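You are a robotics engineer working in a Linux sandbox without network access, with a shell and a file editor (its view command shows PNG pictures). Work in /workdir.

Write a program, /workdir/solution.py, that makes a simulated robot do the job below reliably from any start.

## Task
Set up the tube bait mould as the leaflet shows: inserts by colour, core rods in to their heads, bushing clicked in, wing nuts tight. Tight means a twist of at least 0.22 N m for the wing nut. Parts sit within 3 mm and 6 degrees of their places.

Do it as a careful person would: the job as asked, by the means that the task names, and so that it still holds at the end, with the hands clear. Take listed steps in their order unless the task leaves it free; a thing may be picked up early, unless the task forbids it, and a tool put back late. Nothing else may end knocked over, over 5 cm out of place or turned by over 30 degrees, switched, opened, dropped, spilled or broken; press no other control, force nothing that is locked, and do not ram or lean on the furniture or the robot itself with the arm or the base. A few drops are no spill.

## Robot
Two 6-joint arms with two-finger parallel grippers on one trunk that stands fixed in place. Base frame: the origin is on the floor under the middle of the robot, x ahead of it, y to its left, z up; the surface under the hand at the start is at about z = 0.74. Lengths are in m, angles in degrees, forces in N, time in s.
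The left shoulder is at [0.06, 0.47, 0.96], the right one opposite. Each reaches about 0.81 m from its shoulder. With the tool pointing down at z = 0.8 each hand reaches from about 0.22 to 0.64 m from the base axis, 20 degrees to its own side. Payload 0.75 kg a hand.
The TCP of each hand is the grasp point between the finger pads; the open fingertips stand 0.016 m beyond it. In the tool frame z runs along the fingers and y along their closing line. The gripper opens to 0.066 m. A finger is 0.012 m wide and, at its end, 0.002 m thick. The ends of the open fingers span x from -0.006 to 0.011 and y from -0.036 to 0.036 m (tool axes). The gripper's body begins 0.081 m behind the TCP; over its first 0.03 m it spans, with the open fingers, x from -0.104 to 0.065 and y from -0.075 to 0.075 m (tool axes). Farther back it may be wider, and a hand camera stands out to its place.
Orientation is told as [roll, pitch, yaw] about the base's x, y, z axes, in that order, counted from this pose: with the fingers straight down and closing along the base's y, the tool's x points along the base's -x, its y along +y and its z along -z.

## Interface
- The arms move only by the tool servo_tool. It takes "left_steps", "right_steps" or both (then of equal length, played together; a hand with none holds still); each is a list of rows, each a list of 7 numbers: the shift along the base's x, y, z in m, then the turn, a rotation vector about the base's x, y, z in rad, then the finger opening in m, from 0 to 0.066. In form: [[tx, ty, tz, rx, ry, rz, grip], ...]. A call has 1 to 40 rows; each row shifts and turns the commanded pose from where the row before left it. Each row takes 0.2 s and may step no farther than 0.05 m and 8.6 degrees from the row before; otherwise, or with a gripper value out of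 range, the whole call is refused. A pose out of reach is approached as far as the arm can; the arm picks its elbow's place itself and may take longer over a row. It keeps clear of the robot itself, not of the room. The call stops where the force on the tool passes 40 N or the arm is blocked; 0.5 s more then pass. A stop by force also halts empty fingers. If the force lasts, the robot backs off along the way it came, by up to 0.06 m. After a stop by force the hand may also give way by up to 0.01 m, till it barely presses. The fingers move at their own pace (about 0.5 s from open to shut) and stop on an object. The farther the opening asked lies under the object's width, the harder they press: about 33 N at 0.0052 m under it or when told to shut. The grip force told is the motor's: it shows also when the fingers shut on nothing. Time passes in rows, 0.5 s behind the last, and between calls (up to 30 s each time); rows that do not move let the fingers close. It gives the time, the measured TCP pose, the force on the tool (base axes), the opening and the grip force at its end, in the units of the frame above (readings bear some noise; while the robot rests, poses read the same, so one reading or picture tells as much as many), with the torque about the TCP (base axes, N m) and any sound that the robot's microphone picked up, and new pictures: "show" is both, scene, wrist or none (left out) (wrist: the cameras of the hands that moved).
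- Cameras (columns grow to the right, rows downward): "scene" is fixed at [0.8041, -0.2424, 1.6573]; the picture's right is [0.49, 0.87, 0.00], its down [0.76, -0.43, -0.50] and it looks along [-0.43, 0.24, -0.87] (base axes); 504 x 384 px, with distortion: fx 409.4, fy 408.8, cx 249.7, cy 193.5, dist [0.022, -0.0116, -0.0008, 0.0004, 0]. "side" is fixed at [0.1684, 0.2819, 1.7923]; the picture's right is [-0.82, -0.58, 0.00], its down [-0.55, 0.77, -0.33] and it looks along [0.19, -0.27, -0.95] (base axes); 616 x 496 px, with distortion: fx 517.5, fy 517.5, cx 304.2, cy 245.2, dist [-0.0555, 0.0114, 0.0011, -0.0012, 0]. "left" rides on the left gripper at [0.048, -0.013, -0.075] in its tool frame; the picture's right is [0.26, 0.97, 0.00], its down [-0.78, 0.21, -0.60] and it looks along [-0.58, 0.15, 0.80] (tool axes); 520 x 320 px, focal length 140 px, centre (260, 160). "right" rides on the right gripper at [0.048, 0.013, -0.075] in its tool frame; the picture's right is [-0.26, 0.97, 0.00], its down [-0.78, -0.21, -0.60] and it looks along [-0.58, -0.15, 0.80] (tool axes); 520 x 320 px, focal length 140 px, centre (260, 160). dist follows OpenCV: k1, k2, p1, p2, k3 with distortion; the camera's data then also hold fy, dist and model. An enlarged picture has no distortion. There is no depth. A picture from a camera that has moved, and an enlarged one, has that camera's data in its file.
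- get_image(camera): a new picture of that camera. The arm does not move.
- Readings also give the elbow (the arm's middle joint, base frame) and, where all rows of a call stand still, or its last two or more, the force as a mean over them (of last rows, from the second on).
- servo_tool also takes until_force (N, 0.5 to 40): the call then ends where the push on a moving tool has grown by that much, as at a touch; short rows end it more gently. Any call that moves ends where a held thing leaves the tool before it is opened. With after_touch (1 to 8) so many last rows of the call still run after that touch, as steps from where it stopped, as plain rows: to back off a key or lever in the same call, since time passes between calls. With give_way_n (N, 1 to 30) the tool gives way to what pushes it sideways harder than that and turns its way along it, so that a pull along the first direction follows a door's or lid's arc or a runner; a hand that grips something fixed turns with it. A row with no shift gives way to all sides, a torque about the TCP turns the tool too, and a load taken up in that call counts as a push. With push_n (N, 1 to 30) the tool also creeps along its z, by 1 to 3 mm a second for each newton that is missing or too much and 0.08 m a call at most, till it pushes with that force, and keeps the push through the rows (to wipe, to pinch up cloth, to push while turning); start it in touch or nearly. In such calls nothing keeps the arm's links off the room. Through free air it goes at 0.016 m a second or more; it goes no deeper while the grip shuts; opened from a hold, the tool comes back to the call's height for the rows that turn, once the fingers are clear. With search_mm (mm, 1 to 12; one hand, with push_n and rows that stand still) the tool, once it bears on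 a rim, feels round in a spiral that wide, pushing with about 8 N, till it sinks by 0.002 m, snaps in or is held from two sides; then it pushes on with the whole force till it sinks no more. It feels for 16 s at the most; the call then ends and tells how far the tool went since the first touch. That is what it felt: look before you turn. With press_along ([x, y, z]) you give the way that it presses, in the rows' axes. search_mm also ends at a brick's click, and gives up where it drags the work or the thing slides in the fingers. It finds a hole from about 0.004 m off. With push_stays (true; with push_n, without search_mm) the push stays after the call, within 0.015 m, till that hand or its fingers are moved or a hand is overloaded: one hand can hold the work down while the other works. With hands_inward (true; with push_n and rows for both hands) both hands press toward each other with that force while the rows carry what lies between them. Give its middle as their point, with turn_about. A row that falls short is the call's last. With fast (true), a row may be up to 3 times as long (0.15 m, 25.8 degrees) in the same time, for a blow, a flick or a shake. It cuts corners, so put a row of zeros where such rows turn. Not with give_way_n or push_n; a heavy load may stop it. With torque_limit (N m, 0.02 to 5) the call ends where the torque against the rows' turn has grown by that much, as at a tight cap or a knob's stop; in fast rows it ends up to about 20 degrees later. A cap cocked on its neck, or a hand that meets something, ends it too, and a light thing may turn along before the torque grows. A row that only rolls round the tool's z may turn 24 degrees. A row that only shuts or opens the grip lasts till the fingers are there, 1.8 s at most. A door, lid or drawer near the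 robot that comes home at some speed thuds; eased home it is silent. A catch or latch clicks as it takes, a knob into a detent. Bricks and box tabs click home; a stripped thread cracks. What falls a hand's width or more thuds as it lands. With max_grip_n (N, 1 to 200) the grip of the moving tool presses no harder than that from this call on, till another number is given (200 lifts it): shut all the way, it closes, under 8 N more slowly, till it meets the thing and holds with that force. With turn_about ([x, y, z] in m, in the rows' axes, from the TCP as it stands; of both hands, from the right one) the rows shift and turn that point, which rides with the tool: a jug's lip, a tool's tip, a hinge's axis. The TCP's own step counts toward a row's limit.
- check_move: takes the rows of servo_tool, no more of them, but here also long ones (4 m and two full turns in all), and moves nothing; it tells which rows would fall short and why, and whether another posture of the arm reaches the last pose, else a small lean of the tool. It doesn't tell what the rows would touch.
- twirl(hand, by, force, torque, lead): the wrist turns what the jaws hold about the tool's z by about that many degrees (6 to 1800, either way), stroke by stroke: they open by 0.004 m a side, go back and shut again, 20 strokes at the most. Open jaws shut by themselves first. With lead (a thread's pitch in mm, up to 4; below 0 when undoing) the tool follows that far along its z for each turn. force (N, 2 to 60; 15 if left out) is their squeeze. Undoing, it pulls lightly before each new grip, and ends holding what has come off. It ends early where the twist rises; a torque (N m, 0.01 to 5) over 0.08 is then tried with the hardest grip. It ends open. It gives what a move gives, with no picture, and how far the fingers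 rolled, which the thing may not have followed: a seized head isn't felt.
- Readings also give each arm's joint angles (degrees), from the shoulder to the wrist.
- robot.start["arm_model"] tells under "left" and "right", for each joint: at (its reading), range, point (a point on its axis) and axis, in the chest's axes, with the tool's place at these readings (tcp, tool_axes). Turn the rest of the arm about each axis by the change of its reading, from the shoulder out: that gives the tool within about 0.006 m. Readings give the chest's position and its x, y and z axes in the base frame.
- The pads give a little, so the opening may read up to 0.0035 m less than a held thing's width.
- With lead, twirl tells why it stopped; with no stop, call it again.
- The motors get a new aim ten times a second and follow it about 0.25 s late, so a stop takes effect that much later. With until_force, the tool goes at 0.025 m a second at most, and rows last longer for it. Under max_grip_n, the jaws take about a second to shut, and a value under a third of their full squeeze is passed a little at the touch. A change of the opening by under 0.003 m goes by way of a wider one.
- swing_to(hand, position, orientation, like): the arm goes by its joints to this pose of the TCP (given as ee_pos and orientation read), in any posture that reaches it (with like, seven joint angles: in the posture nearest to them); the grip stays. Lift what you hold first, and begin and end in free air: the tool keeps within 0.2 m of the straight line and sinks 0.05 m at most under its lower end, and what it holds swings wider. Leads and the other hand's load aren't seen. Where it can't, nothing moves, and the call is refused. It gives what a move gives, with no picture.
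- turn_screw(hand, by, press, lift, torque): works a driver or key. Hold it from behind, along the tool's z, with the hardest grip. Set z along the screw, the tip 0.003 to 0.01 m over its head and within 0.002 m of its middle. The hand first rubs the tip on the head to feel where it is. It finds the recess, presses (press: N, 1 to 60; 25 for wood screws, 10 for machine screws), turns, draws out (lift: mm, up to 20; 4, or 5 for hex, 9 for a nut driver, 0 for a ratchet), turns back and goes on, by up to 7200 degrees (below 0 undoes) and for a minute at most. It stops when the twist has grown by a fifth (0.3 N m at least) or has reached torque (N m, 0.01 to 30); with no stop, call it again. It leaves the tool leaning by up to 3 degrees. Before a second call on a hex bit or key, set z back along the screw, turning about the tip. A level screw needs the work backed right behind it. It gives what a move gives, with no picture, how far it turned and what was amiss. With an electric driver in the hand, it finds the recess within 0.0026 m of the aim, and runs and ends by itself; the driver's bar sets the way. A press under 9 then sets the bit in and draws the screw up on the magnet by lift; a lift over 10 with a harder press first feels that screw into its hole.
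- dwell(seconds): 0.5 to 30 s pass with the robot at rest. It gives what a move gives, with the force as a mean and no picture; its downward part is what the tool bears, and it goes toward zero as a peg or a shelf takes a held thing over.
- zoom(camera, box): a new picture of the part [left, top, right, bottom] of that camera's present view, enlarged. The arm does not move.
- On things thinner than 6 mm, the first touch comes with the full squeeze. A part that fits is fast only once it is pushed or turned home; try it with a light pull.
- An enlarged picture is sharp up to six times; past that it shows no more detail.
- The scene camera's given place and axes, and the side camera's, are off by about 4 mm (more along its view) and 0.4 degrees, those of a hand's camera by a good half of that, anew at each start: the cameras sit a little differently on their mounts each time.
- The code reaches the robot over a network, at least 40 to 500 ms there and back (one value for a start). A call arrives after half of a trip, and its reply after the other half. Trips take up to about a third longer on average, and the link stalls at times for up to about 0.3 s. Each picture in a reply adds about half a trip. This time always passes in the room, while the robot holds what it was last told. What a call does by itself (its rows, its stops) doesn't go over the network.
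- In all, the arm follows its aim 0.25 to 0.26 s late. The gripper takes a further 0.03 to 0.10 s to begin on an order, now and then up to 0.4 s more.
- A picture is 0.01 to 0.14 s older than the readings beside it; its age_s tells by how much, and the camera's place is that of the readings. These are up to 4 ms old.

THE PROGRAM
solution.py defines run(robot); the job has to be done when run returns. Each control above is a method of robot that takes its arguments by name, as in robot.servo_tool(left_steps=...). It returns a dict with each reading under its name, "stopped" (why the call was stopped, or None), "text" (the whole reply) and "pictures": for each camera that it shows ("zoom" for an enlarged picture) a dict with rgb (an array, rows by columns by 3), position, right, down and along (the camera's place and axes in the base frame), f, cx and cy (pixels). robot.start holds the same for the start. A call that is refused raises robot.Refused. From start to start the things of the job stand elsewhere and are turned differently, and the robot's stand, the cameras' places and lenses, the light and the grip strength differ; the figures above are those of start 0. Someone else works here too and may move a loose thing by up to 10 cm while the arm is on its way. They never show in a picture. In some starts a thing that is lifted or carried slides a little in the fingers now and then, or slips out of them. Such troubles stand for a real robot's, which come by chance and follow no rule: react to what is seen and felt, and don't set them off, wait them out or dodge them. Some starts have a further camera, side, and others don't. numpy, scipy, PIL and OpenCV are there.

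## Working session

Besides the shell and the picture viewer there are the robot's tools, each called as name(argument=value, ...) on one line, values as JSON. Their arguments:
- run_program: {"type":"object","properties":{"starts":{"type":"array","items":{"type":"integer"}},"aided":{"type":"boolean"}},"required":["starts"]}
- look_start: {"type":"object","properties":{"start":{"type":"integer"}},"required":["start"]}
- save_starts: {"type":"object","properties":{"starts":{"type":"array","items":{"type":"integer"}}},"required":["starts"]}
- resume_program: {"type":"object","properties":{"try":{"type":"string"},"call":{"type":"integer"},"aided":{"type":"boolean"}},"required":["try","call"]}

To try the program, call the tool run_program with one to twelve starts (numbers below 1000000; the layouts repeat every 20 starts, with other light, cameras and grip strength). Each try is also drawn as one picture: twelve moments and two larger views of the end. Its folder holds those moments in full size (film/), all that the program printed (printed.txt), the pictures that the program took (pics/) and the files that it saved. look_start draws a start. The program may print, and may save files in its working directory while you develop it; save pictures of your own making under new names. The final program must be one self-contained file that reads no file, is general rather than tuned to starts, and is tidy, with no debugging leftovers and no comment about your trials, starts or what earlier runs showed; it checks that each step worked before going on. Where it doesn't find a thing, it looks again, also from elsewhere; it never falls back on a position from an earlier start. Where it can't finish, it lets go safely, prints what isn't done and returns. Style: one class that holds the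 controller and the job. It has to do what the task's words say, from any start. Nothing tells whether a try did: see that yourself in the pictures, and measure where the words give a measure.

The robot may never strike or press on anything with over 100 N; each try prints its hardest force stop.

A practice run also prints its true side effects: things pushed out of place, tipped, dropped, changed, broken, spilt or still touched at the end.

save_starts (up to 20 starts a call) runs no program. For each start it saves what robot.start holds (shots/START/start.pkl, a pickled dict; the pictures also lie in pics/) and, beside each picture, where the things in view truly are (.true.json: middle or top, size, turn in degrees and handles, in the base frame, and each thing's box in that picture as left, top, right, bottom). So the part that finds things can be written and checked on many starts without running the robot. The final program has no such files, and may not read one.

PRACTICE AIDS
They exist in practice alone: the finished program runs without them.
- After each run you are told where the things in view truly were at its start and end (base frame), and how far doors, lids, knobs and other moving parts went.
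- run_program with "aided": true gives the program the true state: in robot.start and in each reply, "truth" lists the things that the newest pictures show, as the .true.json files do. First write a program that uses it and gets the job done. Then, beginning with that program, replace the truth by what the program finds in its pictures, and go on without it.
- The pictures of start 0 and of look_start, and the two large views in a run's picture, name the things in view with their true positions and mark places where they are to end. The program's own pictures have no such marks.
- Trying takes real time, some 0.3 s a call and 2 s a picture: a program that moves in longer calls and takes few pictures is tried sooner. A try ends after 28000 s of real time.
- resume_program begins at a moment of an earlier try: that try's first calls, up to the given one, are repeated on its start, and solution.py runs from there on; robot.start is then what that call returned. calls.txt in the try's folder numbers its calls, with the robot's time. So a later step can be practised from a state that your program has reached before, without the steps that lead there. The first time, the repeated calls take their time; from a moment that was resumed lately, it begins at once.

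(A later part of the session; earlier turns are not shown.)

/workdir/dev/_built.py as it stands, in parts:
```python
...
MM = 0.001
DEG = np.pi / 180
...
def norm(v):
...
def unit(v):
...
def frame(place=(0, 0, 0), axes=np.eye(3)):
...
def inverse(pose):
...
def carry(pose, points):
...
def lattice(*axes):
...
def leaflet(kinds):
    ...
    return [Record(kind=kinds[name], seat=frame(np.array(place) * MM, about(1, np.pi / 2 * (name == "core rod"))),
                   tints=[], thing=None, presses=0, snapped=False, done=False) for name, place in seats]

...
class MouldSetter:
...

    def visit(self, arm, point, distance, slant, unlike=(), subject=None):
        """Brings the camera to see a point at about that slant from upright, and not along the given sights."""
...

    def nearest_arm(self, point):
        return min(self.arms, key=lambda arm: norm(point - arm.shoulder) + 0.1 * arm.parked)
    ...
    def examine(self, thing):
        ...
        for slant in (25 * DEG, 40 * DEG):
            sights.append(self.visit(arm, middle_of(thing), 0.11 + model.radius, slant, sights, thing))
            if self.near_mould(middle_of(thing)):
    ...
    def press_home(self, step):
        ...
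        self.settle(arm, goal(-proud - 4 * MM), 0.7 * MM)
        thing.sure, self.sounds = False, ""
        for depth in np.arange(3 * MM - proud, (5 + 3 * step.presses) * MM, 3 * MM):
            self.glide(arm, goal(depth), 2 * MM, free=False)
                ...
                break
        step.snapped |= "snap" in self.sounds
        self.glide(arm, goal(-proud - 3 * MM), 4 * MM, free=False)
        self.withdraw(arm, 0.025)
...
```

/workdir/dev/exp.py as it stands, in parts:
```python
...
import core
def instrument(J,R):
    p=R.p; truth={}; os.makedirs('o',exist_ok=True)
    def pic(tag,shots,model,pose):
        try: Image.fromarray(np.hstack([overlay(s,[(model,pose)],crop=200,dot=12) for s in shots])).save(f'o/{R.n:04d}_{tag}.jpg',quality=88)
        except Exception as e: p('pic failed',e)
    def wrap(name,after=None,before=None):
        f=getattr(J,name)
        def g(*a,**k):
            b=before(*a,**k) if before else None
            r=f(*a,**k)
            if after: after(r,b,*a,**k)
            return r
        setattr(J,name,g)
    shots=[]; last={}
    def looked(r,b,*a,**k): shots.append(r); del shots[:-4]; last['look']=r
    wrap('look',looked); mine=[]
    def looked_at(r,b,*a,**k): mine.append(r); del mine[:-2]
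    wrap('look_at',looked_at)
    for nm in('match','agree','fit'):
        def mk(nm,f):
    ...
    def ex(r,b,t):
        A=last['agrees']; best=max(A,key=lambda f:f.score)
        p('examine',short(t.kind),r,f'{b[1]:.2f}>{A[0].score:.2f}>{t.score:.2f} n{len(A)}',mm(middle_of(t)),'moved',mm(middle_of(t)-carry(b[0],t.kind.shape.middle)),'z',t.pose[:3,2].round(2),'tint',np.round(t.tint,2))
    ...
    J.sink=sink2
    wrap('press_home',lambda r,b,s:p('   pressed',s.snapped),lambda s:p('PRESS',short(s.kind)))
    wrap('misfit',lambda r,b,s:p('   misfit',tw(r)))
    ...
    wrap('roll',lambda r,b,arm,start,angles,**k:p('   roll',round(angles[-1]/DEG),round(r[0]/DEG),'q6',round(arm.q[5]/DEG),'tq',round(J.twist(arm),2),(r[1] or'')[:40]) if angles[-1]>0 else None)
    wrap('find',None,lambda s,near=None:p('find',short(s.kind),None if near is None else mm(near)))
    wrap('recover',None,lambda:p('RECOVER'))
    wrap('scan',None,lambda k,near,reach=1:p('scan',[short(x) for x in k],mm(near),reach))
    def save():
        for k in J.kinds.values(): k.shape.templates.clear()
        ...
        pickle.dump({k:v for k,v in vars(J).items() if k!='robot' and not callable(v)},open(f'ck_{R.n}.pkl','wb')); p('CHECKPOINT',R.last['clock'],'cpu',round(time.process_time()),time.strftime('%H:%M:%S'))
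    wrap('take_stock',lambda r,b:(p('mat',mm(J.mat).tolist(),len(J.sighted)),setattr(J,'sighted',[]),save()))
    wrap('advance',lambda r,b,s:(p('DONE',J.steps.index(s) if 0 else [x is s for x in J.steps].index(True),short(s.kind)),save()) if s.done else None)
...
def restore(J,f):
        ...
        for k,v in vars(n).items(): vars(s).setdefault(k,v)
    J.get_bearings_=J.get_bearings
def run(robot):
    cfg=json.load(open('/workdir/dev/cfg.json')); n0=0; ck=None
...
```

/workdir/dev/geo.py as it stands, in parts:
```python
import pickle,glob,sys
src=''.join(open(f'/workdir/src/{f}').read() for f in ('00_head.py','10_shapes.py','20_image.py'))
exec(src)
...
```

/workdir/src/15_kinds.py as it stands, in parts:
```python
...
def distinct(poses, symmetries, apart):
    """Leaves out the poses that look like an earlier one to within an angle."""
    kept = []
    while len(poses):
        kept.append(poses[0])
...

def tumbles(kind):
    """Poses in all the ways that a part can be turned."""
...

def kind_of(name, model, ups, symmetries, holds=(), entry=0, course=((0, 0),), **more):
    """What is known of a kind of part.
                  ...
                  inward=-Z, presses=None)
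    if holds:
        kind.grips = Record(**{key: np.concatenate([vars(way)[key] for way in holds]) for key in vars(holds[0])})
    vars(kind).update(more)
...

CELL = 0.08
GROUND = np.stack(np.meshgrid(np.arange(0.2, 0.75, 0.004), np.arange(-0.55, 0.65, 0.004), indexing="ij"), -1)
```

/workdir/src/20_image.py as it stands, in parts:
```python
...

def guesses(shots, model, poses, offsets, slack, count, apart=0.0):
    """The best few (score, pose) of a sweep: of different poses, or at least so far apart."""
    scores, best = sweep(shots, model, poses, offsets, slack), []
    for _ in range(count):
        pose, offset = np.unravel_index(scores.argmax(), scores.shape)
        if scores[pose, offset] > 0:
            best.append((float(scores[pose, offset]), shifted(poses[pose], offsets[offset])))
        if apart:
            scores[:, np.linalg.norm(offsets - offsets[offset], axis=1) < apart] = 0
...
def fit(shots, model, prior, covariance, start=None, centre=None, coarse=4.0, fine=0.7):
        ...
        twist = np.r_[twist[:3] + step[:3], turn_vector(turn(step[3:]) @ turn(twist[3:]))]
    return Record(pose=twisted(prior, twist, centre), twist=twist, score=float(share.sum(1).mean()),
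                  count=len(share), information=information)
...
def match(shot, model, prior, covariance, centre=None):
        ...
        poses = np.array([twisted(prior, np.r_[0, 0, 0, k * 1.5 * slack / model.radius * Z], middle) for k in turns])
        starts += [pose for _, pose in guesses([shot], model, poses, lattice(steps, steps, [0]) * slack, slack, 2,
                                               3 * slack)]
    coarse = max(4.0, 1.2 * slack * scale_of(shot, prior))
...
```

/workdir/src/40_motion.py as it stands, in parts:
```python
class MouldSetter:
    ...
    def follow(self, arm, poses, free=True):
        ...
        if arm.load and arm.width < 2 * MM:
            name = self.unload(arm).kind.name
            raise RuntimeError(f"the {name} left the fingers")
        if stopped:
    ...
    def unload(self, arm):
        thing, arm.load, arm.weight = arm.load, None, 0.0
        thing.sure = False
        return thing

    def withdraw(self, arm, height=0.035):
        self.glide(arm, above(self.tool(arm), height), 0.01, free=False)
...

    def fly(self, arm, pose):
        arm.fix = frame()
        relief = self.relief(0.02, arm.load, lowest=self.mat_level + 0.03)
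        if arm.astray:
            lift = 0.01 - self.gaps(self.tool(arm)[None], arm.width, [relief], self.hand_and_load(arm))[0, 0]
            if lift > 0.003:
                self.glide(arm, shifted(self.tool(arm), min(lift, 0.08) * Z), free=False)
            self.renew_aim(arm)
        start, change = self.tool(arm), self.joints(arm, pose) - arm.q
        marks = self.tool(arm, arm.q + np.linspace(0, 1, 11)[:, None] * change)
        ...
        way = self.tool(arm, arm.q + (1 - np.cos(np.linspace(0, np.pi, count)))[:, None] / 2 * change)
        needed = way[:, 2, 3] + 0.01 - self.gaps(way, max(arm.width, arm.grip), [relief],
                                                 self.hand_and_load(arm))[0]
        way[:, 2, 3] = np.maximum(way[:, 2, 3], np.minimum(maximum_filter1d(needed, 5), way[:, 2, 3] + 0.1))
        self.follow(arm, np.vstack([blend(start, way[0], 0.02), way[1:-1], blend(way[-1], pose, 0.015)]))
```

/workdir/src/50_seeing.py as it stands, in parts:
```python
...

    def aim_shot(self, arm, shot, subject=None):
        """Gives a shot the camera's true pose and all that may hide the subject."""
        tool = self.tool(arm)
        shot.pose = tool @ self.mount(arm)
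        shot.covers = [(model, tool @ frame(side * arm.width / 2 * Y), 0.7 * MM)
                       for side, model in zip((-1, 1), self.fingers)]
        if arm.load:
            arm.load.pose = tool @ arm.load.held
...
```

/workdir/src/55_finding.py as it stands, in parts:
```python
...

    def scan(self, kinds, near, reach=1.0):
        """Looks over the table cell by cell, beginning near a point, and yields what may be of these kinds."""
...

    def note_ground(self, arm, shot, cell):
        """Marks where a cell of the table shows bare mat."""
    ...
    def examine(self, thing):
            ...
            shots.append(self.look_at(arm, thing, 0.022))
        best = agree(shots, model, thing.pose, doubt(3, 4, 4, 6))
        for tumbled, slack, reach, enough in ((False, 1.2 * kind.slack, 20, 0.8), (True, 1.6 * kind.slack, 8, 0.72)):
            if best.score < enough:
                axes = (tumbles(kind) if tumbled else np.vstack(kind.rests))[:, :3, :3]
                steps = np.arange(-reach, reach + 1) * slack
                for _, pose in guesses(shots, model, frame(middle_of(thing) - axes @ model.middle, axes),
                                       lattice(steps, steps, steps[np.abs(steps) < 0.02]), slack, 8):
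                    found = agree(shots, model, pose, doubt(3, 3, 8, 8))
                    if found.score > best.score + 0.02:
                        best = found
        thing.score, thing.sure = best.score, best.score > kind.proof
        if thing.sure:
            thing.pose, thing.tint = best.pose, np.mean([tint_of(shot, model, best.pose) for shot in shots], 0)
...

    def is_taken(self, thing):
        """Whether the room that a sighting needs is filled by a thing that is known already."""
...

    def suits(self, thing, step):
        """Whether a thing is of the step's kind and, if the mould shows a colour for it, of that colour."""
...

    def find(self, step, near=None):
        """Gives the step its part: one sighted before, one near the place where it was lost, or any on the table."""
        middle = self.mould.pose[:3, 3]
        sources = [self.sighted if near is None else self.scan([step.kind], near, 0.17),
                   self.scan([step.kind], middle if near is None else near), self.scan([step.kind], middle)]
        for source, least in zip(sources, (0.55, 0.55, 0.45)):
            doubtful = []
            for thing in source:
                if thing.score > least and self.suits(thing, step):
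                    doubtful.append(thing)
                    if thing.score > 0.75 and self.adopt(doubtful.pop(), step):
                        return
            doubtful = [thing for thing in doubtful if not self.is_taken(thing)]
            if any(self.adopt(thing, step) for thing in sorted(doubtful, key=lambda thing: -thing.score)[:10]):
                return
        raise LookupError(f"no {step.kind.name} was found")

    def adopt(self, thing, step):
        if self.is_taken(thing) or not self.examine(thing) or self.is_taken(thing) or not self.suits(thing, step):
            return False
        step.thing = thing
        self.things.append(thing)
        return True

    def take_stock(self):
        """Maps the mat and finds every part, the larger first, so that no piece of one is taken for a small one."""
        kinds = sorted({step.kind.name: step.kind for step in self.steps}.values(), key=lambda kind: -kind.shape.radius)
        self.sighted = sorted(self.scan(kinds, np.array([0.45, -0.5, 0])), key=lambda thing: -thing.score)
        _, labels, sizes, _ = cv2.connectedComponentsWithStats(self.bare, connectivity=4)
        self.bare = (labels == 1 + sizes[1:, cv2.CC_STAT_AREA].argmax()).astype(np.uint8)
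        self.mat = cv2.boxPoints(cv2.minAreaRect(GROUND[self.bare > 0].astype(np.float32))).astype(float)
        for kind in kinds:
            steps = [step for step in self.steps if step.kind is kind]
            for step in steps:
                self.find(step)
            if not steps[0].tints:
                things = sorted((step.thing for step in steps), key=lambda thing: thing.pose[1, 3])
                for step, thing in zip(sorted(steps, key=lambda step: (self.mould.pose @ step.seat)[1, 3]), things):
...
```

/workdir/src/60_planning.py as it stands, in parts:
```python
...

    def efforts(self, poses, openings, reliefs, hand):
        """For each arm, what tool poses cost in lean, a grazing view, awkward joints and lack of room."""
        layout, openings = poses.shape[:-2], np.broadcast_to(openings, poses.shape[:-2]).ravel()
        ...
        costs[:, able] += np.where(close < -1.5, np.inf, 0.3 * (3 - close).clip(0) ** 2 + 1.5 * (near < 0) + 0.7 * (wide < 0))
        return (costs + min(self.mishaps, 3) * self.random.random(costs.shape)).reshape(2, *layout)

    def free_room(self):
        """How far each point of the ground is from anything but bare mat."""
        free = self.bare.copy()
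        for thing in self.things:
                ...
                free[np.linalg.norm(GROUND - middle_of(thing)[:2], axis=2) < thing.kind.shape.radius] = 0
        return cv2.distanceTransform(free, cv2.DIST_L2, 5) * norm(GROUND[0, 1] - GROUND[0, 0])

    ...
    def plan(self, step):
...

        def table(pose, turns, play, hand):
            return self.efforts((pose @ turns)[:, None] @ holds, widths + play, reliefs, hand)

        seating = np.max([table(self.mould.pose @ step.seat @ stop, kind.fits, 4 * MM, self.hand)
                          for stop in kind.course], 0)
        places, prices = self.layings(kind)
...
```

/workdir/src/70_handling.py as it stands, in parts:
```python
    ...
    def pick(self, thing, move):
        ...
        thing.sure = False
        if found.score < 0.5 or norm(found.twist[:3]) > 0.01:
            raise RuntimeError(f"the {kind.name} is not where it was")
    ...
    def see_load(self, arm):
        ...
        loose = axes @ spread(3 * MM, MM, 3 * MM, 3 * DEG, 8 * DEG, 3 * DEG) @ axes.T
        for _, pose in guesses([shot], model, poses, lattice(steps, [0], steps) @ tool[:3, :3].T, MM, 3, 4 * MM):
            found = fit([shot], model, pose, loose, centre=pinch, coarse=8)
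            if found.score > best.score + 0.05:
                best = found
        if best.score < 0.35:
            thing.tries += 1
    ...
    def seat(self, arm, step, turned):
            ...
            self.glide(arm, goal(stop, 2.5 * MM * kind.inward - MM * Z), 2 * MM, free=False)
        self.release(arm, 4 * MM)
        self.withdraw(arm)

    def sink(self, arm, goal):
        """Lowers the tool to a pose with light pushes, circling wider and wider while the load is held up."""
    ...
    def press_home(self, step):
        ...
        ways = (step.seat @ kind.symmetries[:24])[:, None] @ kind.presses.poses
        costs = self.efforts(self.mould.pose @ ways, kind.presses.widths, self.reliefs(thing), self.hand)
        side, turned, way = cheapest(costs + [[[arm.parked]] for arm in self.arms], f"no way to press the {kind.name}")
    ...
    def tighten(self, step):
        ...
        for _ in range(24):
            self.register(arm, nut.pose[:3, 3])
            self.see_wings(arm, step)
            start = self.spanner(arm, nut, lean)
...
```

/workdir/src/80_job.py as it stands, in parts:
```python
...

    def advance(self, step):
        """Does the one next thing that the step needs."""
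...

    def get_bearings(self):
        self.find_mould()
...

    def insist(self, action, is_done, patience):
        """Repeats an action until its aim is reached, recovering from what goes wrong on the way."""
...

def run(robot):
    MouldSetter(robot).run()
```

```bash
cd /workdir; cp -r src src_v1; python - <<'E'
import re
def sub(f,a,b,n=1):
    s=open('src/'+f).read(); assert s.count(a)>=1,(f,a); open('src/'+f,'w').write(s.replace(a,b) if n==0 else s.replace(a,b,n))
def between(f,a,b,new):
    s=open('src/'+f).read(); i=s.index(a); j=s.index(b,i) if b else len(s); open('src/'+f,'w').write(s[:i]+new+s[j:])
# image
sub('20_image.py','''def guesses(shots, model, poses, offsets, slack, count, apart=0.0):
    """The best few (score, pose) of a sweep: of different poses, or at least so far apart."""
    scores, best = sweep(shots, model, poses, offsets, slack), []
    for _ in range(count):
        pose, offset = np.unravel_index(scores.argmax(), scores.shape)
        if scores[pose, offset] > 0:
            best.append((float(scores[pose, offset]), shifted(poses[pose], offsets[offset])))
''','''def guesses(shots, model, poses, offsets, slack, count, apart=0.0, least=None):
    """The best few poses of a sweep: differently turned, or at least so far apart."""
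    scores, best = sweep(shots, model, poses, offsets, slack), []
    least = 0.8 * scores.max() if least is None else least
    for _ in range(count):
        pose, offset = np.unravel_index(scores.argmax(), scores.shape)
        if scores[pose, offset] <= least:
            break
        best.append(shifted(poses[pose], offsets[offset]))
''')
sub('20_image.py','''        starts += [pose for _, pose in guesses([shot], model, poses, lattice(steps, steps, [0]) * slack, slack, 2,
                                               3 * slack)]''','''        starts += guesses([shot], model, poses, lattice(steps, steps, [0]) * slack, slack, 2, 3 * slack)''')
sub('20_image.py','score=float(share.sum(1).mean()),','score=float(share.sum() / max(len(share), 45)),')
sub('15_kinds.py','''    if holds:
''','''    kind.core = model.middle + 0.6 * (kind.points - model.middle)
    if holds:
''')
# seeing
sub('50_seeing.py','''    def aim_shot(self, arm, shot, subject=None):''','''    def finger_covers(self, tool, width):
        return [(model, tool @ frame(side * width / 2 * Y), 0.7 * MM) for side, model in zip((-1, 1), self.fingers)]

    def outlook(self, arm, poses, points, width):
        """For each tool pose, which of the points the hand's camera would see past the fingers."""
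        arm.view.pose, arm.view.covers = arm.camera, self.finger_covers(frame(), width)
        local = (points - poses[:, None, :3, 3]) @ poses[:, :3, :3]
        return in_view(arm.view, local.reshape(-1, 3)).reshape(len(poses), len(points))

    def aim_shot(self, arm, shot, subject=None):''')
sub('50_seeing.py','''        shot.pose = tool @ self.mount(arm)
        shot.covers = [(model, tool @ frame(side * arm.width / 2 * Y), 0.7 * MM)
                       for side, model in zip((-1, 1), self.fingers)]
''','''        shot.pose, shot.covers = tool @ self.mount(arm), self.finger_covers(tool, arm.width)
''')
between('55_finding.py','    def scan(','    def note_ground','''    def scan(self, kinds, near, reach=1.0, least=0.45):
        """Looks over the table cell by cell, beginning near a point, and yields what may be of these kinds."""
        shift = self.random.uniform(-0.01, 0.01)
        cells = lattice(np.arange(0.27, 0.7, CELL) + shift, np.arange(-0.48, 0.55, CELL) + shift, [self.mat_level])
        cells = cells[np.linalg.norm((cells - near)[:, :2], axis=1) < reach]
        while len(cells):
            arm, seen = self.overlook(cells, np.linalg.norm(cells - near, axis=1).argmin())
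            found = []
            for kind in [kind for kind in kinds if kind.large]:
                wide = self.look(arm, cells[seen], 0.12)
                rough = [thing for cell in cells[seen] for thing in self.sightings(wide, kind, cell, least - 0.15)]
                for thing in best_apart(rough, 0.05)[:2]:
                    found += self.sightings(self.look_at(arm, thing, 0.02), kind, middle_of(thing), 0.2, 0.03)
            small = [kind for kind in kinds if not kind.large]
            for cell in cells[seen] if small else ():
                tile = self.look(arm, cell + CELL * CORNERS, 0.03)
                found += [thing for kind in small for thing in self.sightings(tile, kind, cell, least)]
                if self.mat is None:
                    self.note_ground(arm, tile, cell)
            cells = cells[~seen]
            yield from best_apart(found, 0.012)

    def overlook(self, cells, first):
        """Brings a camera over one cell and as many others as it can take in. Gives the arm and those cells."""
        distances = np.linalg.norm(cells - cells[first], axis=1)
        point, near = cells[distances < 2.5 * CELL].mean(0), distances < 5 * CELL
        arm = self.nearest_arm(point)
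        poses, _, costs = self.viewpoints(arm, point, self.random.uniform(0.26, 0.28) + np.array([0, 0.06]))
        poses, costs = poses[np.isfinite(costs)], costs[np.isfinite(costs)]
        seen = unit((poses @ arm.camera)[:, None, :3, 3] - cells)[..., 2] * near > np.cos(36 * DEG)
        for corner in 1.4 * CELL * CORNERS:
            seen[:, near] &= self.outlook(arm, poses, cells[near] + corner, arm.width)
        costs += 0.5 * np.linalg.norm(self.joints(arm, poses) - arm.q, axis=1) - seen @ (1 + 6 * (distances == 0))
        best = cheapest(costs, "no place to look from")
        self.travel(arm, poses[best])
        return arm, seen[best] | (distances == 0)

    def sightings(self, shot, kind, point, least, side=1.2 * CELL):
        """The things most like that kind in a square of the table, or on the mould if that stands there."""
        shot.covers = shot.covers[:2]
        steps = np.arange(-side / 2, side / 2 + kind.slack, kind.slack)
        levels, found = [self.mat_level], []
        if self.mat is not None and self.near_mould(point):
            levels.append(self.mould.pose[2, 3] + LID_HEIGHT * MM * (self.landmark is not self.mould.kind))
        count, apart = (1, 0) if kind.large else (6, 0.02)
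        for rank, level in lattice(range(len(kind.rests)), levels):
            for pose in guesses([shot], kind.shape, shifted(kind.rests[int(rank)], np.r_[point[:2], level]),
                                lattice(steps, steps, [0]), kind.slack, count, apart, least):
                fitted = fit([shot], kind.shape, pose, doubt(6, 6, 3 if kind.large else 1, 6),
                             coarse=1.5 * kind.slack * scale_of(shot, pose), fine=1.0)
                if fitted.score > least:
                    found.append(Record(kind=kind, pose=fitted.pose, score=fitted.score - 0.05 * (rank > 0),
                                        tint=tint_of(shot, kind.shape, fitted.pose), local=None, sure=False))
        return found

''')
between('55_finding.py','        best = agree(shots, model, thing.pose','        thing.score, thing.sure','''        best = agree(shots, model, thing.pose, doubt(3, 4, 4, 6))
        best.score *= not self.is_taken(thing, best.pose)
        for poses, slack, reach, enough in ((thing.pose[None], 1.0, 16, 0.8), (np.vstack(kind.rests), 1.2, 20, 0.72),
                                            (kind.tumbles, 1.6, 8, 0.66)):
            if best.score < enough:
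                axes, steps = poses[:, :3, :3], np.arange(-reach, reach + 1) * slack * kind.slack
                for pose in guesses(shots, model, frame(middle_of(thing) - axes @ model.middle, axes),
                                    lattice(steps, steps, steps[np.abs(steps) < 0.02]), slack * kind.slack, 8):
                    found = agree(shots, model, pose, doubt(3, 3, 8, 8))
                    if found.score > best.score + 0.02 and not self.is_taken(thing, found.pose):
                        best = found
''')
between('55_finding.py','    def is_taken','    def suits','''    def is_taken(self, thing, pose):
        """Whether the room that a thing would need at that pose is filled by the table or by another thing."""
        points = carry(pose, thing.kind.core)
        taken = points[:, 2] < self.mat_level - (MAT_HEIGHT + 3) * MM
        for other in self.things:
            if other is not thing:
                taken |= inside(other.kind.shape, carry(inverse(other.pose), points), 3 * MM * (not other.kind.large))
        for step in self.steps:
            if step.kind is thing.kind and not step.done:
                taken &= ~inside(step.kind.shape, carry(inverse(self.mould.pose @ step.seat), points), 2 * MM)
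        return taken.mean() > 0.3

''')
between('55_finding.py','    def find(self','    def take_stock','''    def find(self, step, near=None):
        """Gives the step its part: one sighted before, one near the place where it was lost, or any on the table."""
        kinds, middle = [step.kind], self.mould.pose[:3, 3]
        for thing in self.sighted:
            if thing.score > 0.74 and self.may_serve(thing, step):
                if self.adopt(thing, step):
                    return
                near = middle_of(thing) if near is None else near
        for source in (() if near is None else self.scan(kinds, near, 0.17), self.sighted,
                       self.scan(kinds, middle, least=0.4), self.scan(kinds, middle, least=0.3)):
            doubtful = []
            for thing in source:
                if thing.score > 0.5 and self.may_serve(thing, step):
                    doubtful.append(thing)
                    if thing.score > 0.74 and self.adopt(doubtful.pop(), step):
                        return
            if any(self.adopt(thing, step) for thing in best_apart(doubtful, 0.025)[:5]):
                return
        raise LookupError(f"no {step.kind.name} was found")

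    def may_serve(self, thing, step):
        return (self.suits(thing, step) and all(thing is not other for other in self.things)
                and not self.is_taken(thing, thing.pose))

    def adopt(self, thing, step):
        if self.examine(thing) and self.suits(thing, step):
            step.thing = thing
            self.things.append(thing)
            return True
        return False

''')
sub('55_finding.py','''        self.sighted = sorted(self.scan(kinds, np.array([0.45, -0.5, 0])), key=lambda thing: -thing.score)
''','''        self.sighted = best_apart(list(self.scan(kinds, np.array([0.45, -0.5, 0]))), 0.012)
''')
sub('55_finding.py','''            for step in steps:
                self.find(step)
''','''            for step in steps:
                if not step.thing:
                    self.find(step)
''')
s=open('src/55_finding.py').read().rstrip('\n')+'\n        self.sighted = []\n\n'; open('src/55_finding.py','w').write(s)
sub('15_kinds.py','''CELL = 0.08
''','''def best_apart(things, distance):
    """The things by falling score, without those that have a better one of their kind that near."""
    kept = {}
    for thing in sorted(things, key=lambda thing: -thing.score):
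        middle, others = middle_of(thing)[:2], kept.setdefault(thing.kind.name, [])
        if all(norm(middle - place) > distance for place, _ in others):
            others.append((middle, thing))
    return sorted((thing for others in kept.values() for _, thing in others), key=lambda thing: -thing.score)


CELL = 0.08
CORNERS = lattice((-0.5, 0.5), (-0.5, 0.5), [0])
''')
between('15_kinds.py','def tumbles','def kind_of','')
sub('15_kinds.py','''    kind.core =''','''    all_ups = lattice(*[range(-3, 4)] * 3)
    kind.tumbles = distinct(resting(model, [Z] if kind.large else all_ups[np.abs(all_ups).max(1) == 3], 30),
                            symmetries, 9 * DEG)
    kind.core =''')
sub('70_handling.py','''        for _, pose in guesses([shot], model, poses, lattice(steps, [0], steps) @ tool[:3, :3].T, MM, 3, 4 * MM):
            found = fit([shot], model, pose, loose, centre=pinch, coarse=8)
            if found.score > best.score + 0.05:
                best = found
''','''        bar = best.score + 0.1
        for pose in guesses([shot], model, poses, lattice(steps, [0], steps) @ tool[:3, :3].T, MM, 3, 4 * MM):
            found = fit([shot], model, pose, loose, centre=pinch, coarse=8)
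            if found.score > max(bar, best.score):
                best = found
''')
E
cd dev; python - <<'E'
import time; t=time.time()
from core import *
print(time.time()-t); t=time.time(); K=part_kinds(); print(time.time()-t,{k:len(v.tumbles) for k,v in K.items()})
E
grep -n "tumbles\|guesses(" ../src/*.py | cut -c1-140
```

```text
1.3326830863952637
8.087448120117188 {'mould': 30, 'guide pin': 166, 'insert': 3270, 'core rod': 332, 'lid': 30, 'bushing': 332, 'washer': 166, 'wing nut': 3270}
../src/15_kinds.py:51:    kind.tumbles = distinct(resting(model, [Z] if kind.large else all_ups[np.abs(all_ups).max(1) == 3], 30),
../src/20_image.py:123:def guesses(shots, model, poses, offsets, slack, count, apart=0.0, least=None):
../src/20_image.py:195:        starts += guesses([shot], model, poses, lattice(steps, steps, [0]) * slack, slack, 2, 3 * slack)
../src/55_finding.py:49:            for pose in guesses([shot], kind.shape, shifted(kind.rests[int(rank)], np.r_[point[:2], level]),
../src/55_finding.py:80:                                            (kind.tumbles, 1.6, 8, 0.66)):
../src/55_finding.py:83:                for pose in guesses(shots, model, frame(middle_of(thing) - axes @ model.middle, axes),
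../src/70_handling.py:45:        for pose in guesses([shot], model, poses, lattice(steps, [0], steps) @ tool[:3, :3].T, MM, 3, 4 * MM):
```

```bash
cd /workdir; cat > dev/ed.py <<'E'
def sub(f,a,b,n=1):
    f='/workdir/src/'+f; s=open(f).read(); assert s.count(a)>=1,(f,a); open(f,'w').write(s.replace(a,b) if n==0 else s.replace(a,b,n))
def between(f,a,b,new):
    f='/workdir/src/'+f; s=open(f).read(); i=s.index(a); j=s.index(b,i) if b else len(s); open(f,'w').write(s[:i]+new+s[j:])
E
cd dev; python - <<'E'
from ed import *
between('15_kinds.py','    kept = []\n    while len(poses)','def kind_of','''    flat, kept = poses[:, :3, :3].reshape(-1, 9), np.ones(len(poses), bool)
    for k, pose in enumerate(poses):
        if kept[k]:
            alike = (pose @ symmetries)[:, :3, :3].reshape(-1, 9) @ flat[k + 1:].T
            kept[k + 1:] &= alike.max(0) < 1 + 2 * np.cos(apart)
    return poses[kept]


''')
sub('60_planning.py','''    def efforts(self, poses, openings, reliefs, hand):
        """For each arm, what tool poses cost in lean, a grazing view, awkward joints and lack of room."""''','''    def efforts(self, poses, openings, reliefs, hand, at_mould=False):
        """For each arm, what tool poses cost in lean, a poor view, awkward joints and lack of room."""''')
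sub('60_planning.py','''        return (costs + min(self.mishaps''','''        marks = carry(self.mould.pose, self.landmark.shape.edges[::20, :3])
        for arm, row in zip(self.arms, costs) if at_mould else ():
            able = np.isfinite(row)
            shown = self.outlook(arm, shifted(poses[able], 0.025 * Z), marks, 0.012).mean(1)
            row[able] += 8 * (1 - shown / 0.25).clip(0) ** 2
        return (costs + min(self.mishaps''')
between('60_planning.py','        free = self.bare.copy()','        return cv2.distanceTransform','''        heights = self.relief(0.006, next((arm.load for arm in self.arms if arm.load), None))
        rows, columns = np.moveaxis(np.round((GROUND + (0, 0.9)) / MM).astype(int), -1, 0)
        free = self.bare & (heights[rows, columns] < self.mat_level + MM)
''')
sub('60_planning.py','''        def table(pose, turns, play, hand):
            return self.efforts((pose @ turns)[:, None] @ holds, widths + play, reliefs, hand)

        seating = np.max([table(self.mould.pose @ step.seat @ stop, kind.fits, 4 * MM, self.hand)
                          for stop in kind.course], 0)''','''        def table(pose, turns, play, hand, at_mould=False):
            return self.efforts((pose @ turns)[:, None] @ holds, widths + play, reliefs, hand, at_mould)

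        seating = np.max([table(self.mould.pose @ step.seat @ stop, kind.fits, 4 * MM, self.hand,
                                stop is kind.course[0] and not kind.large) for stop in kind.course], 0)''')
sub('70_handling.py','''kind.presses.widths, self.reliefs(thing), self.hand)''','''kind.presses.widths, self.reliefs(thing), self.hand, True)''')
sub('70_handling.py','''        self.release(arm, 4 * MM)
        self.withdraw(arm)''','''        self.release(arm, 4 * MM)
        thing.pose = self.mould.pose @ step.seat @ kind.course[-1] @ turned
        thing.pose[2, 3] = point[2]
        self.withdraw(arm)''')
sub('70_handling.py','''        thing.sure = False
        if found.score < 0.5''','''        if found.score < 0.5''')
sub('70_handling.py','''            self.register(arm, nut.pose[:3, 3])
            self.see_wings''','''            self.see_mould(arm, nut.pose[:3, 3])
            self.see_wings''')
sub('40_motion.py','''            name = self.unload(arm).kind.name
            raise RuntimeError(f"the {name} left the fingers")''','''            raise RuntimeError(f"the {self.lose(arm).kind.name} left the fingers")''')
sub('40_motion.py','''    def withdraw(self''','''    def lose(self, arm):
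        """Notes that the load has fallen to whatever lies below."""
        thing = self.unload(arm)
        middle = middle_of(thing)
        ground = self.mould.pose[2, 3] if self.near_mould(middle) else self.mat_level
        thing.pose = shifted(thing.pose, min(0, ground + 0.008 - middle[2]) * Z)
        return thing

    def withdraw(self''')
between('80_job.py','    def advance','    def get_bearings','''    def shortfall(self, step):
        """How far a part stands proud of its seat, how far aside, and how much it is turned."""
        miss, inward = self.misfit(step), step.kind.inward
        return -miss[:3] @ inward, norm(np.cross(miss[:3], inward)), norm(miss[3:])

    def advance(self, step):
        """Does the one next thing that the step needs."""
        thing, kind = step.thing, step.kind
        if any(arm.load for arm in self.arms):
            move = self.plan(step)
            if move.place is None:
                self.seat(move.arm, step, move.turned)
            else:
                self.lay_down(move.arm, move.place)
        elif not thing.sure:
            if not self.examine(thing):
                self.things = [other for other in self.things if other is not thing]
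                self.find(step, middle_of(thing))
        else:
            proud, aside, tilt = self.shortfall(step)
            entered = aside < 2.5 * MM and tilt < 8 * DEG and proud < kind.entry + 3 * MM
            unsnapped = kind.name == "bushing" and not step.snapped
            if entered and kind.name == "wing nut":
                self.tighten(step)
                self.tick_off(step)
            elif entered and kind.presses and step.presses < 3 and (proud > 1.2 * MM or unsnapped):
                self.press_home(step)
            elif entered and proud < 2.2 * MM and tilt < 4.5 * DEG:
                self.tick_off(step)
            else:
                thing.sure, step.presses, step.snapped = False, 0, False
                self.pick(thing, self.plan(step))

    def tick_off(self, step):
        """From now on the part counts as a piece of the mould, and the lid as its landmark."""
        step.done, step.thing.local = True, inverse(self.mould.pose) @ step.thing.pose
        if step.kind.large:
            step.thing.local, self.landmark = step.seat, step.kind
            self.place_mould(self.mould.pose)

    def review(self, steps):
        """Looks over parts that were seated earlier; any that is not plainly in its seat is taken up again."""
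        middle = np.mean([middle_of(step.thing) for step in steps], 0)
        arm = self.nearest_arm(middle)
        whole = Record(pose=frame(), kind=Record(points=np.array([middle_of(step.thing) for step in steps])))
        self.visit(arm, middle, 0.17, 15 * DEG, subject=whole)
        self.register(arm, middle)
        for step in steps:
            thing = step.thing
            found = fit([self.look_at(arm, thing, 0.01)], step.kind.shape, thing.pose, doubt(1.5, 0.7, 1.5, 1.5), coarse=8)
            if found.score < 0.5 or norm(found.twist[:3]) > MM:
                thing.sure = step.done = False

    def recover(self):
        """Frees the hands after a mishap, and seeks the mould anew if it keeps being missed."""
        for arm in [arm for arm in self.arms if not arm.parked]:
            if arm.load and arm.width < arm.load.width - 5 * MM:
                self.lose(arm)
            if not arm.load and arm.grip == 0:
                self.set_grip(arm, arm.width + 6 * MM)
            if self.headroom(arm) < 0.02:
                self.lift(arm) if arm.load else self.withdraw(arm)
        if self.mould_misses >= 2:
            self.mould_misses = 0
            self.get_bearings()

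''')
between('80_job.py','    def insist','def run(robot)','''    def insist(self, action, is_done=None, patience=12):
        """Repeats an action until its aim is reached (or it runs through), recovering from what goes wrong."""
        self.mishaps, troubled = 0, False
        for _ in range(3 * patience):
            try:
                if troubled:
                    self.recover()
                    troubled = False
                action()
                if is_done is None or is_done():
                    return
            except (RuntimeError, self.robot.Refused) as trouble:
                print(f"Trying again: {trouble}.")
                self.mishaps, troubled = self.mishaps + 1, not troubled
                if self.mishaps >= patience:
                    break
        raise LookupError("too much went wrong")

    def complete(self, steps):
        for step in steps:
            if not step.done:
                self.insist(lambda: self.advance(step), lambda: step.done)

    def stand_down(self):
        """Lays down what is still in a hand and takes both hands clear."""
        for step in self.steps:
            if step.thing and any(arm.load is step.thing for arm in self.arms):
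                step.thing.tries = 2
                self.advance(step)
        for arm in self.arms:
            self.park(arm)

    def set_up(self):
        self.insist(self.get_bearings, patience=4)
        self.insist(self.take_stock, patience=4)
        for last, visible in (("core rod", ("guide pin", "insert", "core rod")), ("washer", ("core rod",)), ("wing nut", ())):
            steps = self.steps[:max(k for k, step in enumerate(self.steps) if step.kind.name == last) + 1]
            self.complete(steps)
            if visible:
                self.insist(lambda: self.review([step for step in steps if step.kind.name in visible]))
                self.complete(steps)

    def run(self):
        for task in (self.set_up, lambda: self.insist(self.stand_down, patience=4)):
            try:
                task()
            except LookupError as trouble:
                print(f"Giving up: {trouble}.")
        missing = [step.kind.name for step in self.steps if not step.done]
        print(f"Not done: {', '.join(missing)}." if missing else "The mould is set up.")


''')
sub('40_motion.py','''    def fly(self, arm, pose):
        arm.fix = frame()
        relief = self.relief(0.02, arm.load, lowest=self.mat_level + 0.03)
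        if arm.astray:
            lift = 0.01 - self.gaps(self.tool(arm)[None], arm.width, [relief], self.hand_and_load(arm))[0, 0]
            if lift > 0.003:
                self.glide(arm, shifted(self.tool(arm), min(lift, 0.08) * Z), free=False)
            self.renew_aim(arm)
''','''    def headroom(self, arm, poses=None):
        """The height of the hand and its load above all that stands near them, now or at some tool poses."""
        relief = self.relief(0.02, arm.load, lowest=self.mat_level + 0.03)
        return self.gaps(self.tool(arm)[None] if poses is None else poses, max(arm.width, arm.grip), [relief],
                         self.hand_and_load(arm))[0]

    def fly(self, arm, pose):
        arm.fix = frame()
        if arm.astray:
            lift = 0.01 - self.headroom(arm)[0]
            if lift > 0.003:
                self.glide(arm, shifted(self.tool(arm), min(lift, 0.08) * Z), free=False)
            self.renew_aim(arm)
''')
sub('40_motion.py','''        needed = way[:, 2, 3] + 0.01 - self.gaps(way, max(arm.width, arm.grip), [relief],
                                                 self.hand_and_load(arm))[0]
''','''        needed = way[:, 2, 3] + 0.01 - self.headroom(arm, way)
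''')
sub('80_job.py','if self.headroom(arm) < 0.02:','if self.headroom(arm)[0] < 0:')
sub('80_job.py','''                self.lift(arm) if arm.load else self.withdraw(arm)''','''                (self.lift if arm.load else self.withdraw)(arm)''')
E
python - <<'E'
from core import *
t=time.time(); K=part_kinds(); print(time.time()-t,{k:len(v.tumbles) for k,v in K.items()})
E
```

```text
1.5852794647216797 {'mould': 30, 'guide pin': 166, 'insert': 3270, 'core rod': 332, 'lid': 30, 'bushing': 332, 'washer': 166, 'wing nut': 3270}
```

```bash
cd /workdir/dev; python - <<'E'
from ed import *
between('50_seeing.py','    def visit','    def nearest_arm','''    def visit(self, arm, thing, slant, unlike):
        """Brings the camera to see a thing at about that slant from upright, and not along the given sights."""
        distances = 0.11 + thing.kind.shape.radius + np.array([0, 0.02, 0.05, 0.1])
        poses, sights, costs = self.viewpoints(arm, middle_of(thing), distances)
        costs += ((np.arccos(-sights[:, 2]) - slant) / (15 * DEG)) ** 2
        costs += 0.4 * np.linalg.norm(self.joints(arm, poses) - arm.q, axis=1)
        for sight in unlike:
            costs += np.clip(40 - np.arccos(np.clip(sights @ sight, -1, 1)) / DEG, 0, None) ** 2 / 50
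        view = self.aim_shot(arm, arm.view, thing)
        view.covers = view.covers[2:]
        for k in np.argsort(costs)[:40]:
            view.pose = poses[k] @ arm.camera
            costs[k] -= 4 * in_view(view, carry(thing.pose, thing.kind.points)).mean()
        self.travel(arm, poses[cheapest(costs, "no place to look from")])
        return sights[costs.argmin()]

''')
sub('55_finding.py','self.visit(arm, middle_of(thing), 0.11 + model.radius, slant, sights, thing)','self.visit(arm, thing, slant, sights)')
between('80_job.py','        middle = np.mean([middle_of(step.thing)','        for step in steps:\n            thing = step.thing\n            found','''        points = np.array([middle_of(step.thing) for step in steps])
        arm = self.nearest_arm(points.mean(0))
        poses, sights, costs = self.viewpoints(arm, points.mean(0), (0.16, 0.2))
        costs += 10 * np.linalg.norm(sights - (0.2, 0, -1), axis=1) - 20 * self.outlook(arm, poses, points, arm.width).mean(1)
        self.travel(arm, poses[cheapest(costs, "no place to look from")])
        self.register(arm, points.mean(0))
''')
sub('80_job.py','''                thing.sure = step.done = False
''','''                thing.sure, thing.local, step.done = False, None, False
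''')
sub('80_job.py','''kind.name == "bushing" and not step.snapped''','''kind.name == "bushing" and "snap" not in self.sounds''')
sub('80_job.py','''thing.sure, step.presses, step.snapped = False, 0, False''','''thing.sure, step.presses, self.sounds = False, 0, ""''')
sub('70_handling.py','''        thing.sure, self.sounds = False, ""
''','''        thing.sure, self.sounds = False, ""
''')
sub('70_handling.py','''        step.snapped |= "snap" in self.sounds
''','')
sub('15_kinds.py',' snapped=False,','')
s=open('exp.py').read()
s=s.replace("p('   pressed',s.snapped)","p('   pressed',J.sounds)")
s=s.replace("""    wrap('find',None,lambda s,near=None:p('find',short(s.kind),None if near is None else mm(near)))\n""","")
s=s.replace("""    wrap('scan',None,lambda k,near,reach=1:p('scan',[short(x) for x in k],mm(near),reach))\n""","""    wrap('overlook',lambda r,b,c,f:p('overlook',r[0].name,r[1].sum(),'of',len(c),'cpu',round(time.process_time())))
    wrap('review',lambda r,b,S:p('REVIEW',[int(s.done) for s in S],[round(f.score,2) for f in last['fits'][-len(S):]],[float(mm(norm(f.twist[:3]))) for f in last['fits'][-len(S):]]))
""")
s=s.replace("(p('mat',mm(J.mat).tolist(),len(J.sighted)),setattr(J,'sighted',[]),save())","(p('mat',mm(J.mat).tolist()),save())")
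s=s.replace("""        A=last['agrees']; best=max(A,key=lambda f:f.score)""","""        A=last['agrees']; best=min(A,key=lambda f:abs(f.score-t.score))""")
s=s.replace("""    J.get_bearings_=J.get_bearings
""","""    def skip_once(name):
        def f(): delattr(J,name)
        setattr(J,name,f)
    J.skip_once=skip_once
""")
s=s.replace("""    instrument(J,R)
""","""    instrument(J,R)
    if ck:
        for nm in('get_bearings','take_stock'):
            def mk(nm,f): setattr(J,nm,lambda:setattr(J,nm,f))
            mk(nm,getattr(J,nm))
    skip=cfg.get('skip',{}).get(str(start_number()),[]); complete,review=J.complete,J.review
    def complete2(steps):
        for s in steps:
            if s.kind.name in skip: continue
            try: complete([s])
            except LookupError as e:
                R.p('GAVE UP STEP',repr(e),traceback.format_exc() if type(e) is not LookupError else '')
                if not cfg.get('go_on'): raise
                J.insist(J.stand_down,patience=4); s.done=True
    def review2(steps):
        steps=[s for s in steps if s.done and s.thing.local is not None]
        if steps: review(steps)
    J.complete,J.review=complete2,review2
""")
s=s.replace("""    def skip_once(name):
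        def f(): delattr(J,name)
        setattr(J,name,f)
    J.skip_once=skip_once
""","")
open('exp.py','w').write(s)
E
python -c "import core"; python -m pyflakes _built.py 2>&1 | head; sed -n '/def press_home/,/wing nuts/p' ../src/70_handling.py; python t19.py 2 2>&1 | tail -3
```

```text
python3.13: No module named pyflakes
    def press_home(self, step):
        """Pushes a part the rest of the way with the fingertips."""
        thing, kind = step.thing, step.kind
        step.presses += 1
        ways = (step.seat @ kind.symmetries[:24])[:, None] @ kind.presses.poses
        costs = self.efforts(self.mould.pose @ ways, kind.presses.widths, self.reliefs(thing), self.hand, True)
        side, turned, way = cheapest(costs + [[[arm.parked]] for arm in self.arms], f"no way to press the {kind.name}")
        arm, proud = self.arms[side], max(0.0, -self.misfit(step)[:3] @ kind.inward)

        def goal(depth):
            return self.mould.pose @ shifted(ways[turned, way], depth * kind.inward)

        self.travel(arm, shifted(goal(-proud - 4 * MM), 0.02 * Z), kind.presses.widths[way])
        self.register(arm, middle_of(thing))
        self.settle(arm, goal(-proud - 4 * MM), 0.7 * MM)
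        thing.sure, self.sounds = False, ""
        for depth in np.arange(3 * MM - proud, (5 + 3 * step.presses) * MM, 3 * MM):
            self.glide(arm, goal(depth), 2 * MM, free=False)
            short = (goal(depth) - self.tool(arm))[:3, 3] @ kind.inward
            if "snap" in self.sounds or short > (2 + 3 * step.presses) * MM:
                break
        self.glide(arm, goal(-proud - 3 * MM), 4 * MM, free=False)
        self.withdraw(arm, 0.025)

    # ------------------------------------------------------------ wing nuts
2 24 pin:R25>25 pin:L20>20 insert:R-0_-0,L-20>-20 insert:R-0_-0,L-20>-20 insert:R-30>-30 insert:R-20>-20 insert:R-20>-20 rod:R-0_-3,L17>20 rod:R-0_-3,L17>20 rod:R20>20 rod:R20>20 rod:R20>20 lid:L30>30 bushing:R50>50 washer:L-0_-0,R-10>-10 washer:L20>20 nut:L-20_-20,R-10>-10 nut:L-20>-20
```

```bash
cd /workdir/dev; cat > lint.py <<'E'
import ast,builtins,symtable,re,core
src=open('_built.py').read(); T=symtable.symtable(src,'b','exec'); G={s.get_name() for s in T.get_symbols() if s.is_assigned() or s.is_imported() or s.is_namespace()}
used=set()
def walk(t):
    for s in t.get_symbols():
        if s.is_global() and s.is_referenced():
            used.add(s.get_name())
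            if s.get_name() not in G and not hasattr(builtins,s.get_name()): print('undefined',t.get_name(),s.get_name())
        elif t.get_type()=='function' and s.is_local() and not s.is_referenced() and not s.get_name().startswith(('_','.')) and not any(s.get_name() in c.get_identifiers() for c in t.get_children()): print('unused local',t.get_name(),s.get_name())
    for c in t.get_children(): walk(c)
walk(T); print('unused globals',G-used)
tree=ast.parse(src); C=[n for n in tree.body if isinstance(n,ast.ClassDef)][0]
M={f.name for f in C.body if isinstance(f,ast.FunctionDef)}; A={(n.attr,type(n.ctx).__name__) for n in ast.walk(C) if isinstance(n,ast.Attribute) and isinstance(n.value,ast.Name) and n.value.id=='self'}
S={a for a,c in A if c=='Store'}; L={a for a,c in A if c=='Load'}
print('missing attrs',L-S-M,'unused',(S|M)-L)
print('long lines',[i+1 for i,l in enumerate(src.splitlines()) if len(l)>120],len(src.splitlines()))
E
python lint.py; cat > cfg.json <<'E'
{"go_on":1,"skip":{"2":["guide pin","lid","bushing","washer","wing nut"],"15":["guide pin","lid","bushing","washer","wing nut"],"7":["guide pin","lid","bushing","washer","wing nut"],
"4":["insert","core rod"],"8":["insert","core rod"],"3":["insert","core rod"]}}
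E
```

```text
unused local chain step
unused local block_edges zs
unused local block_edges step
unused local drum at
unused local drum a
unused local shape most
unused local nut_shape wing
unused local nut_shape s
unused local finger_shape side
unused local hand_points step
unused local hand_points finger
unused local kind_of dense
unused local leaflet kinds
unused local edge_maps strength
unused local edge_maps direction
unused local edge_maps disc
unused local fit model
unused local match middle
unused local relax self
unused local unload self
unused local finger_covers tool
unused local finger_covers width
unused local scan least
unused local scan wide
unused local reliefs self
unused local reliefs thing
unused local gaps self
unused local gaps z
unused local gaps cells
unused local sink centre
unused local sink depth
unused globals {'run', 'rays', 'JOINTS'}
missing attrs set() unused {'run', '__init__'}
long lines [399, 425, 621, 1322, 1330, 1349, 1391, 1568, 1602, 1686, 1691, 1749] 1767
```

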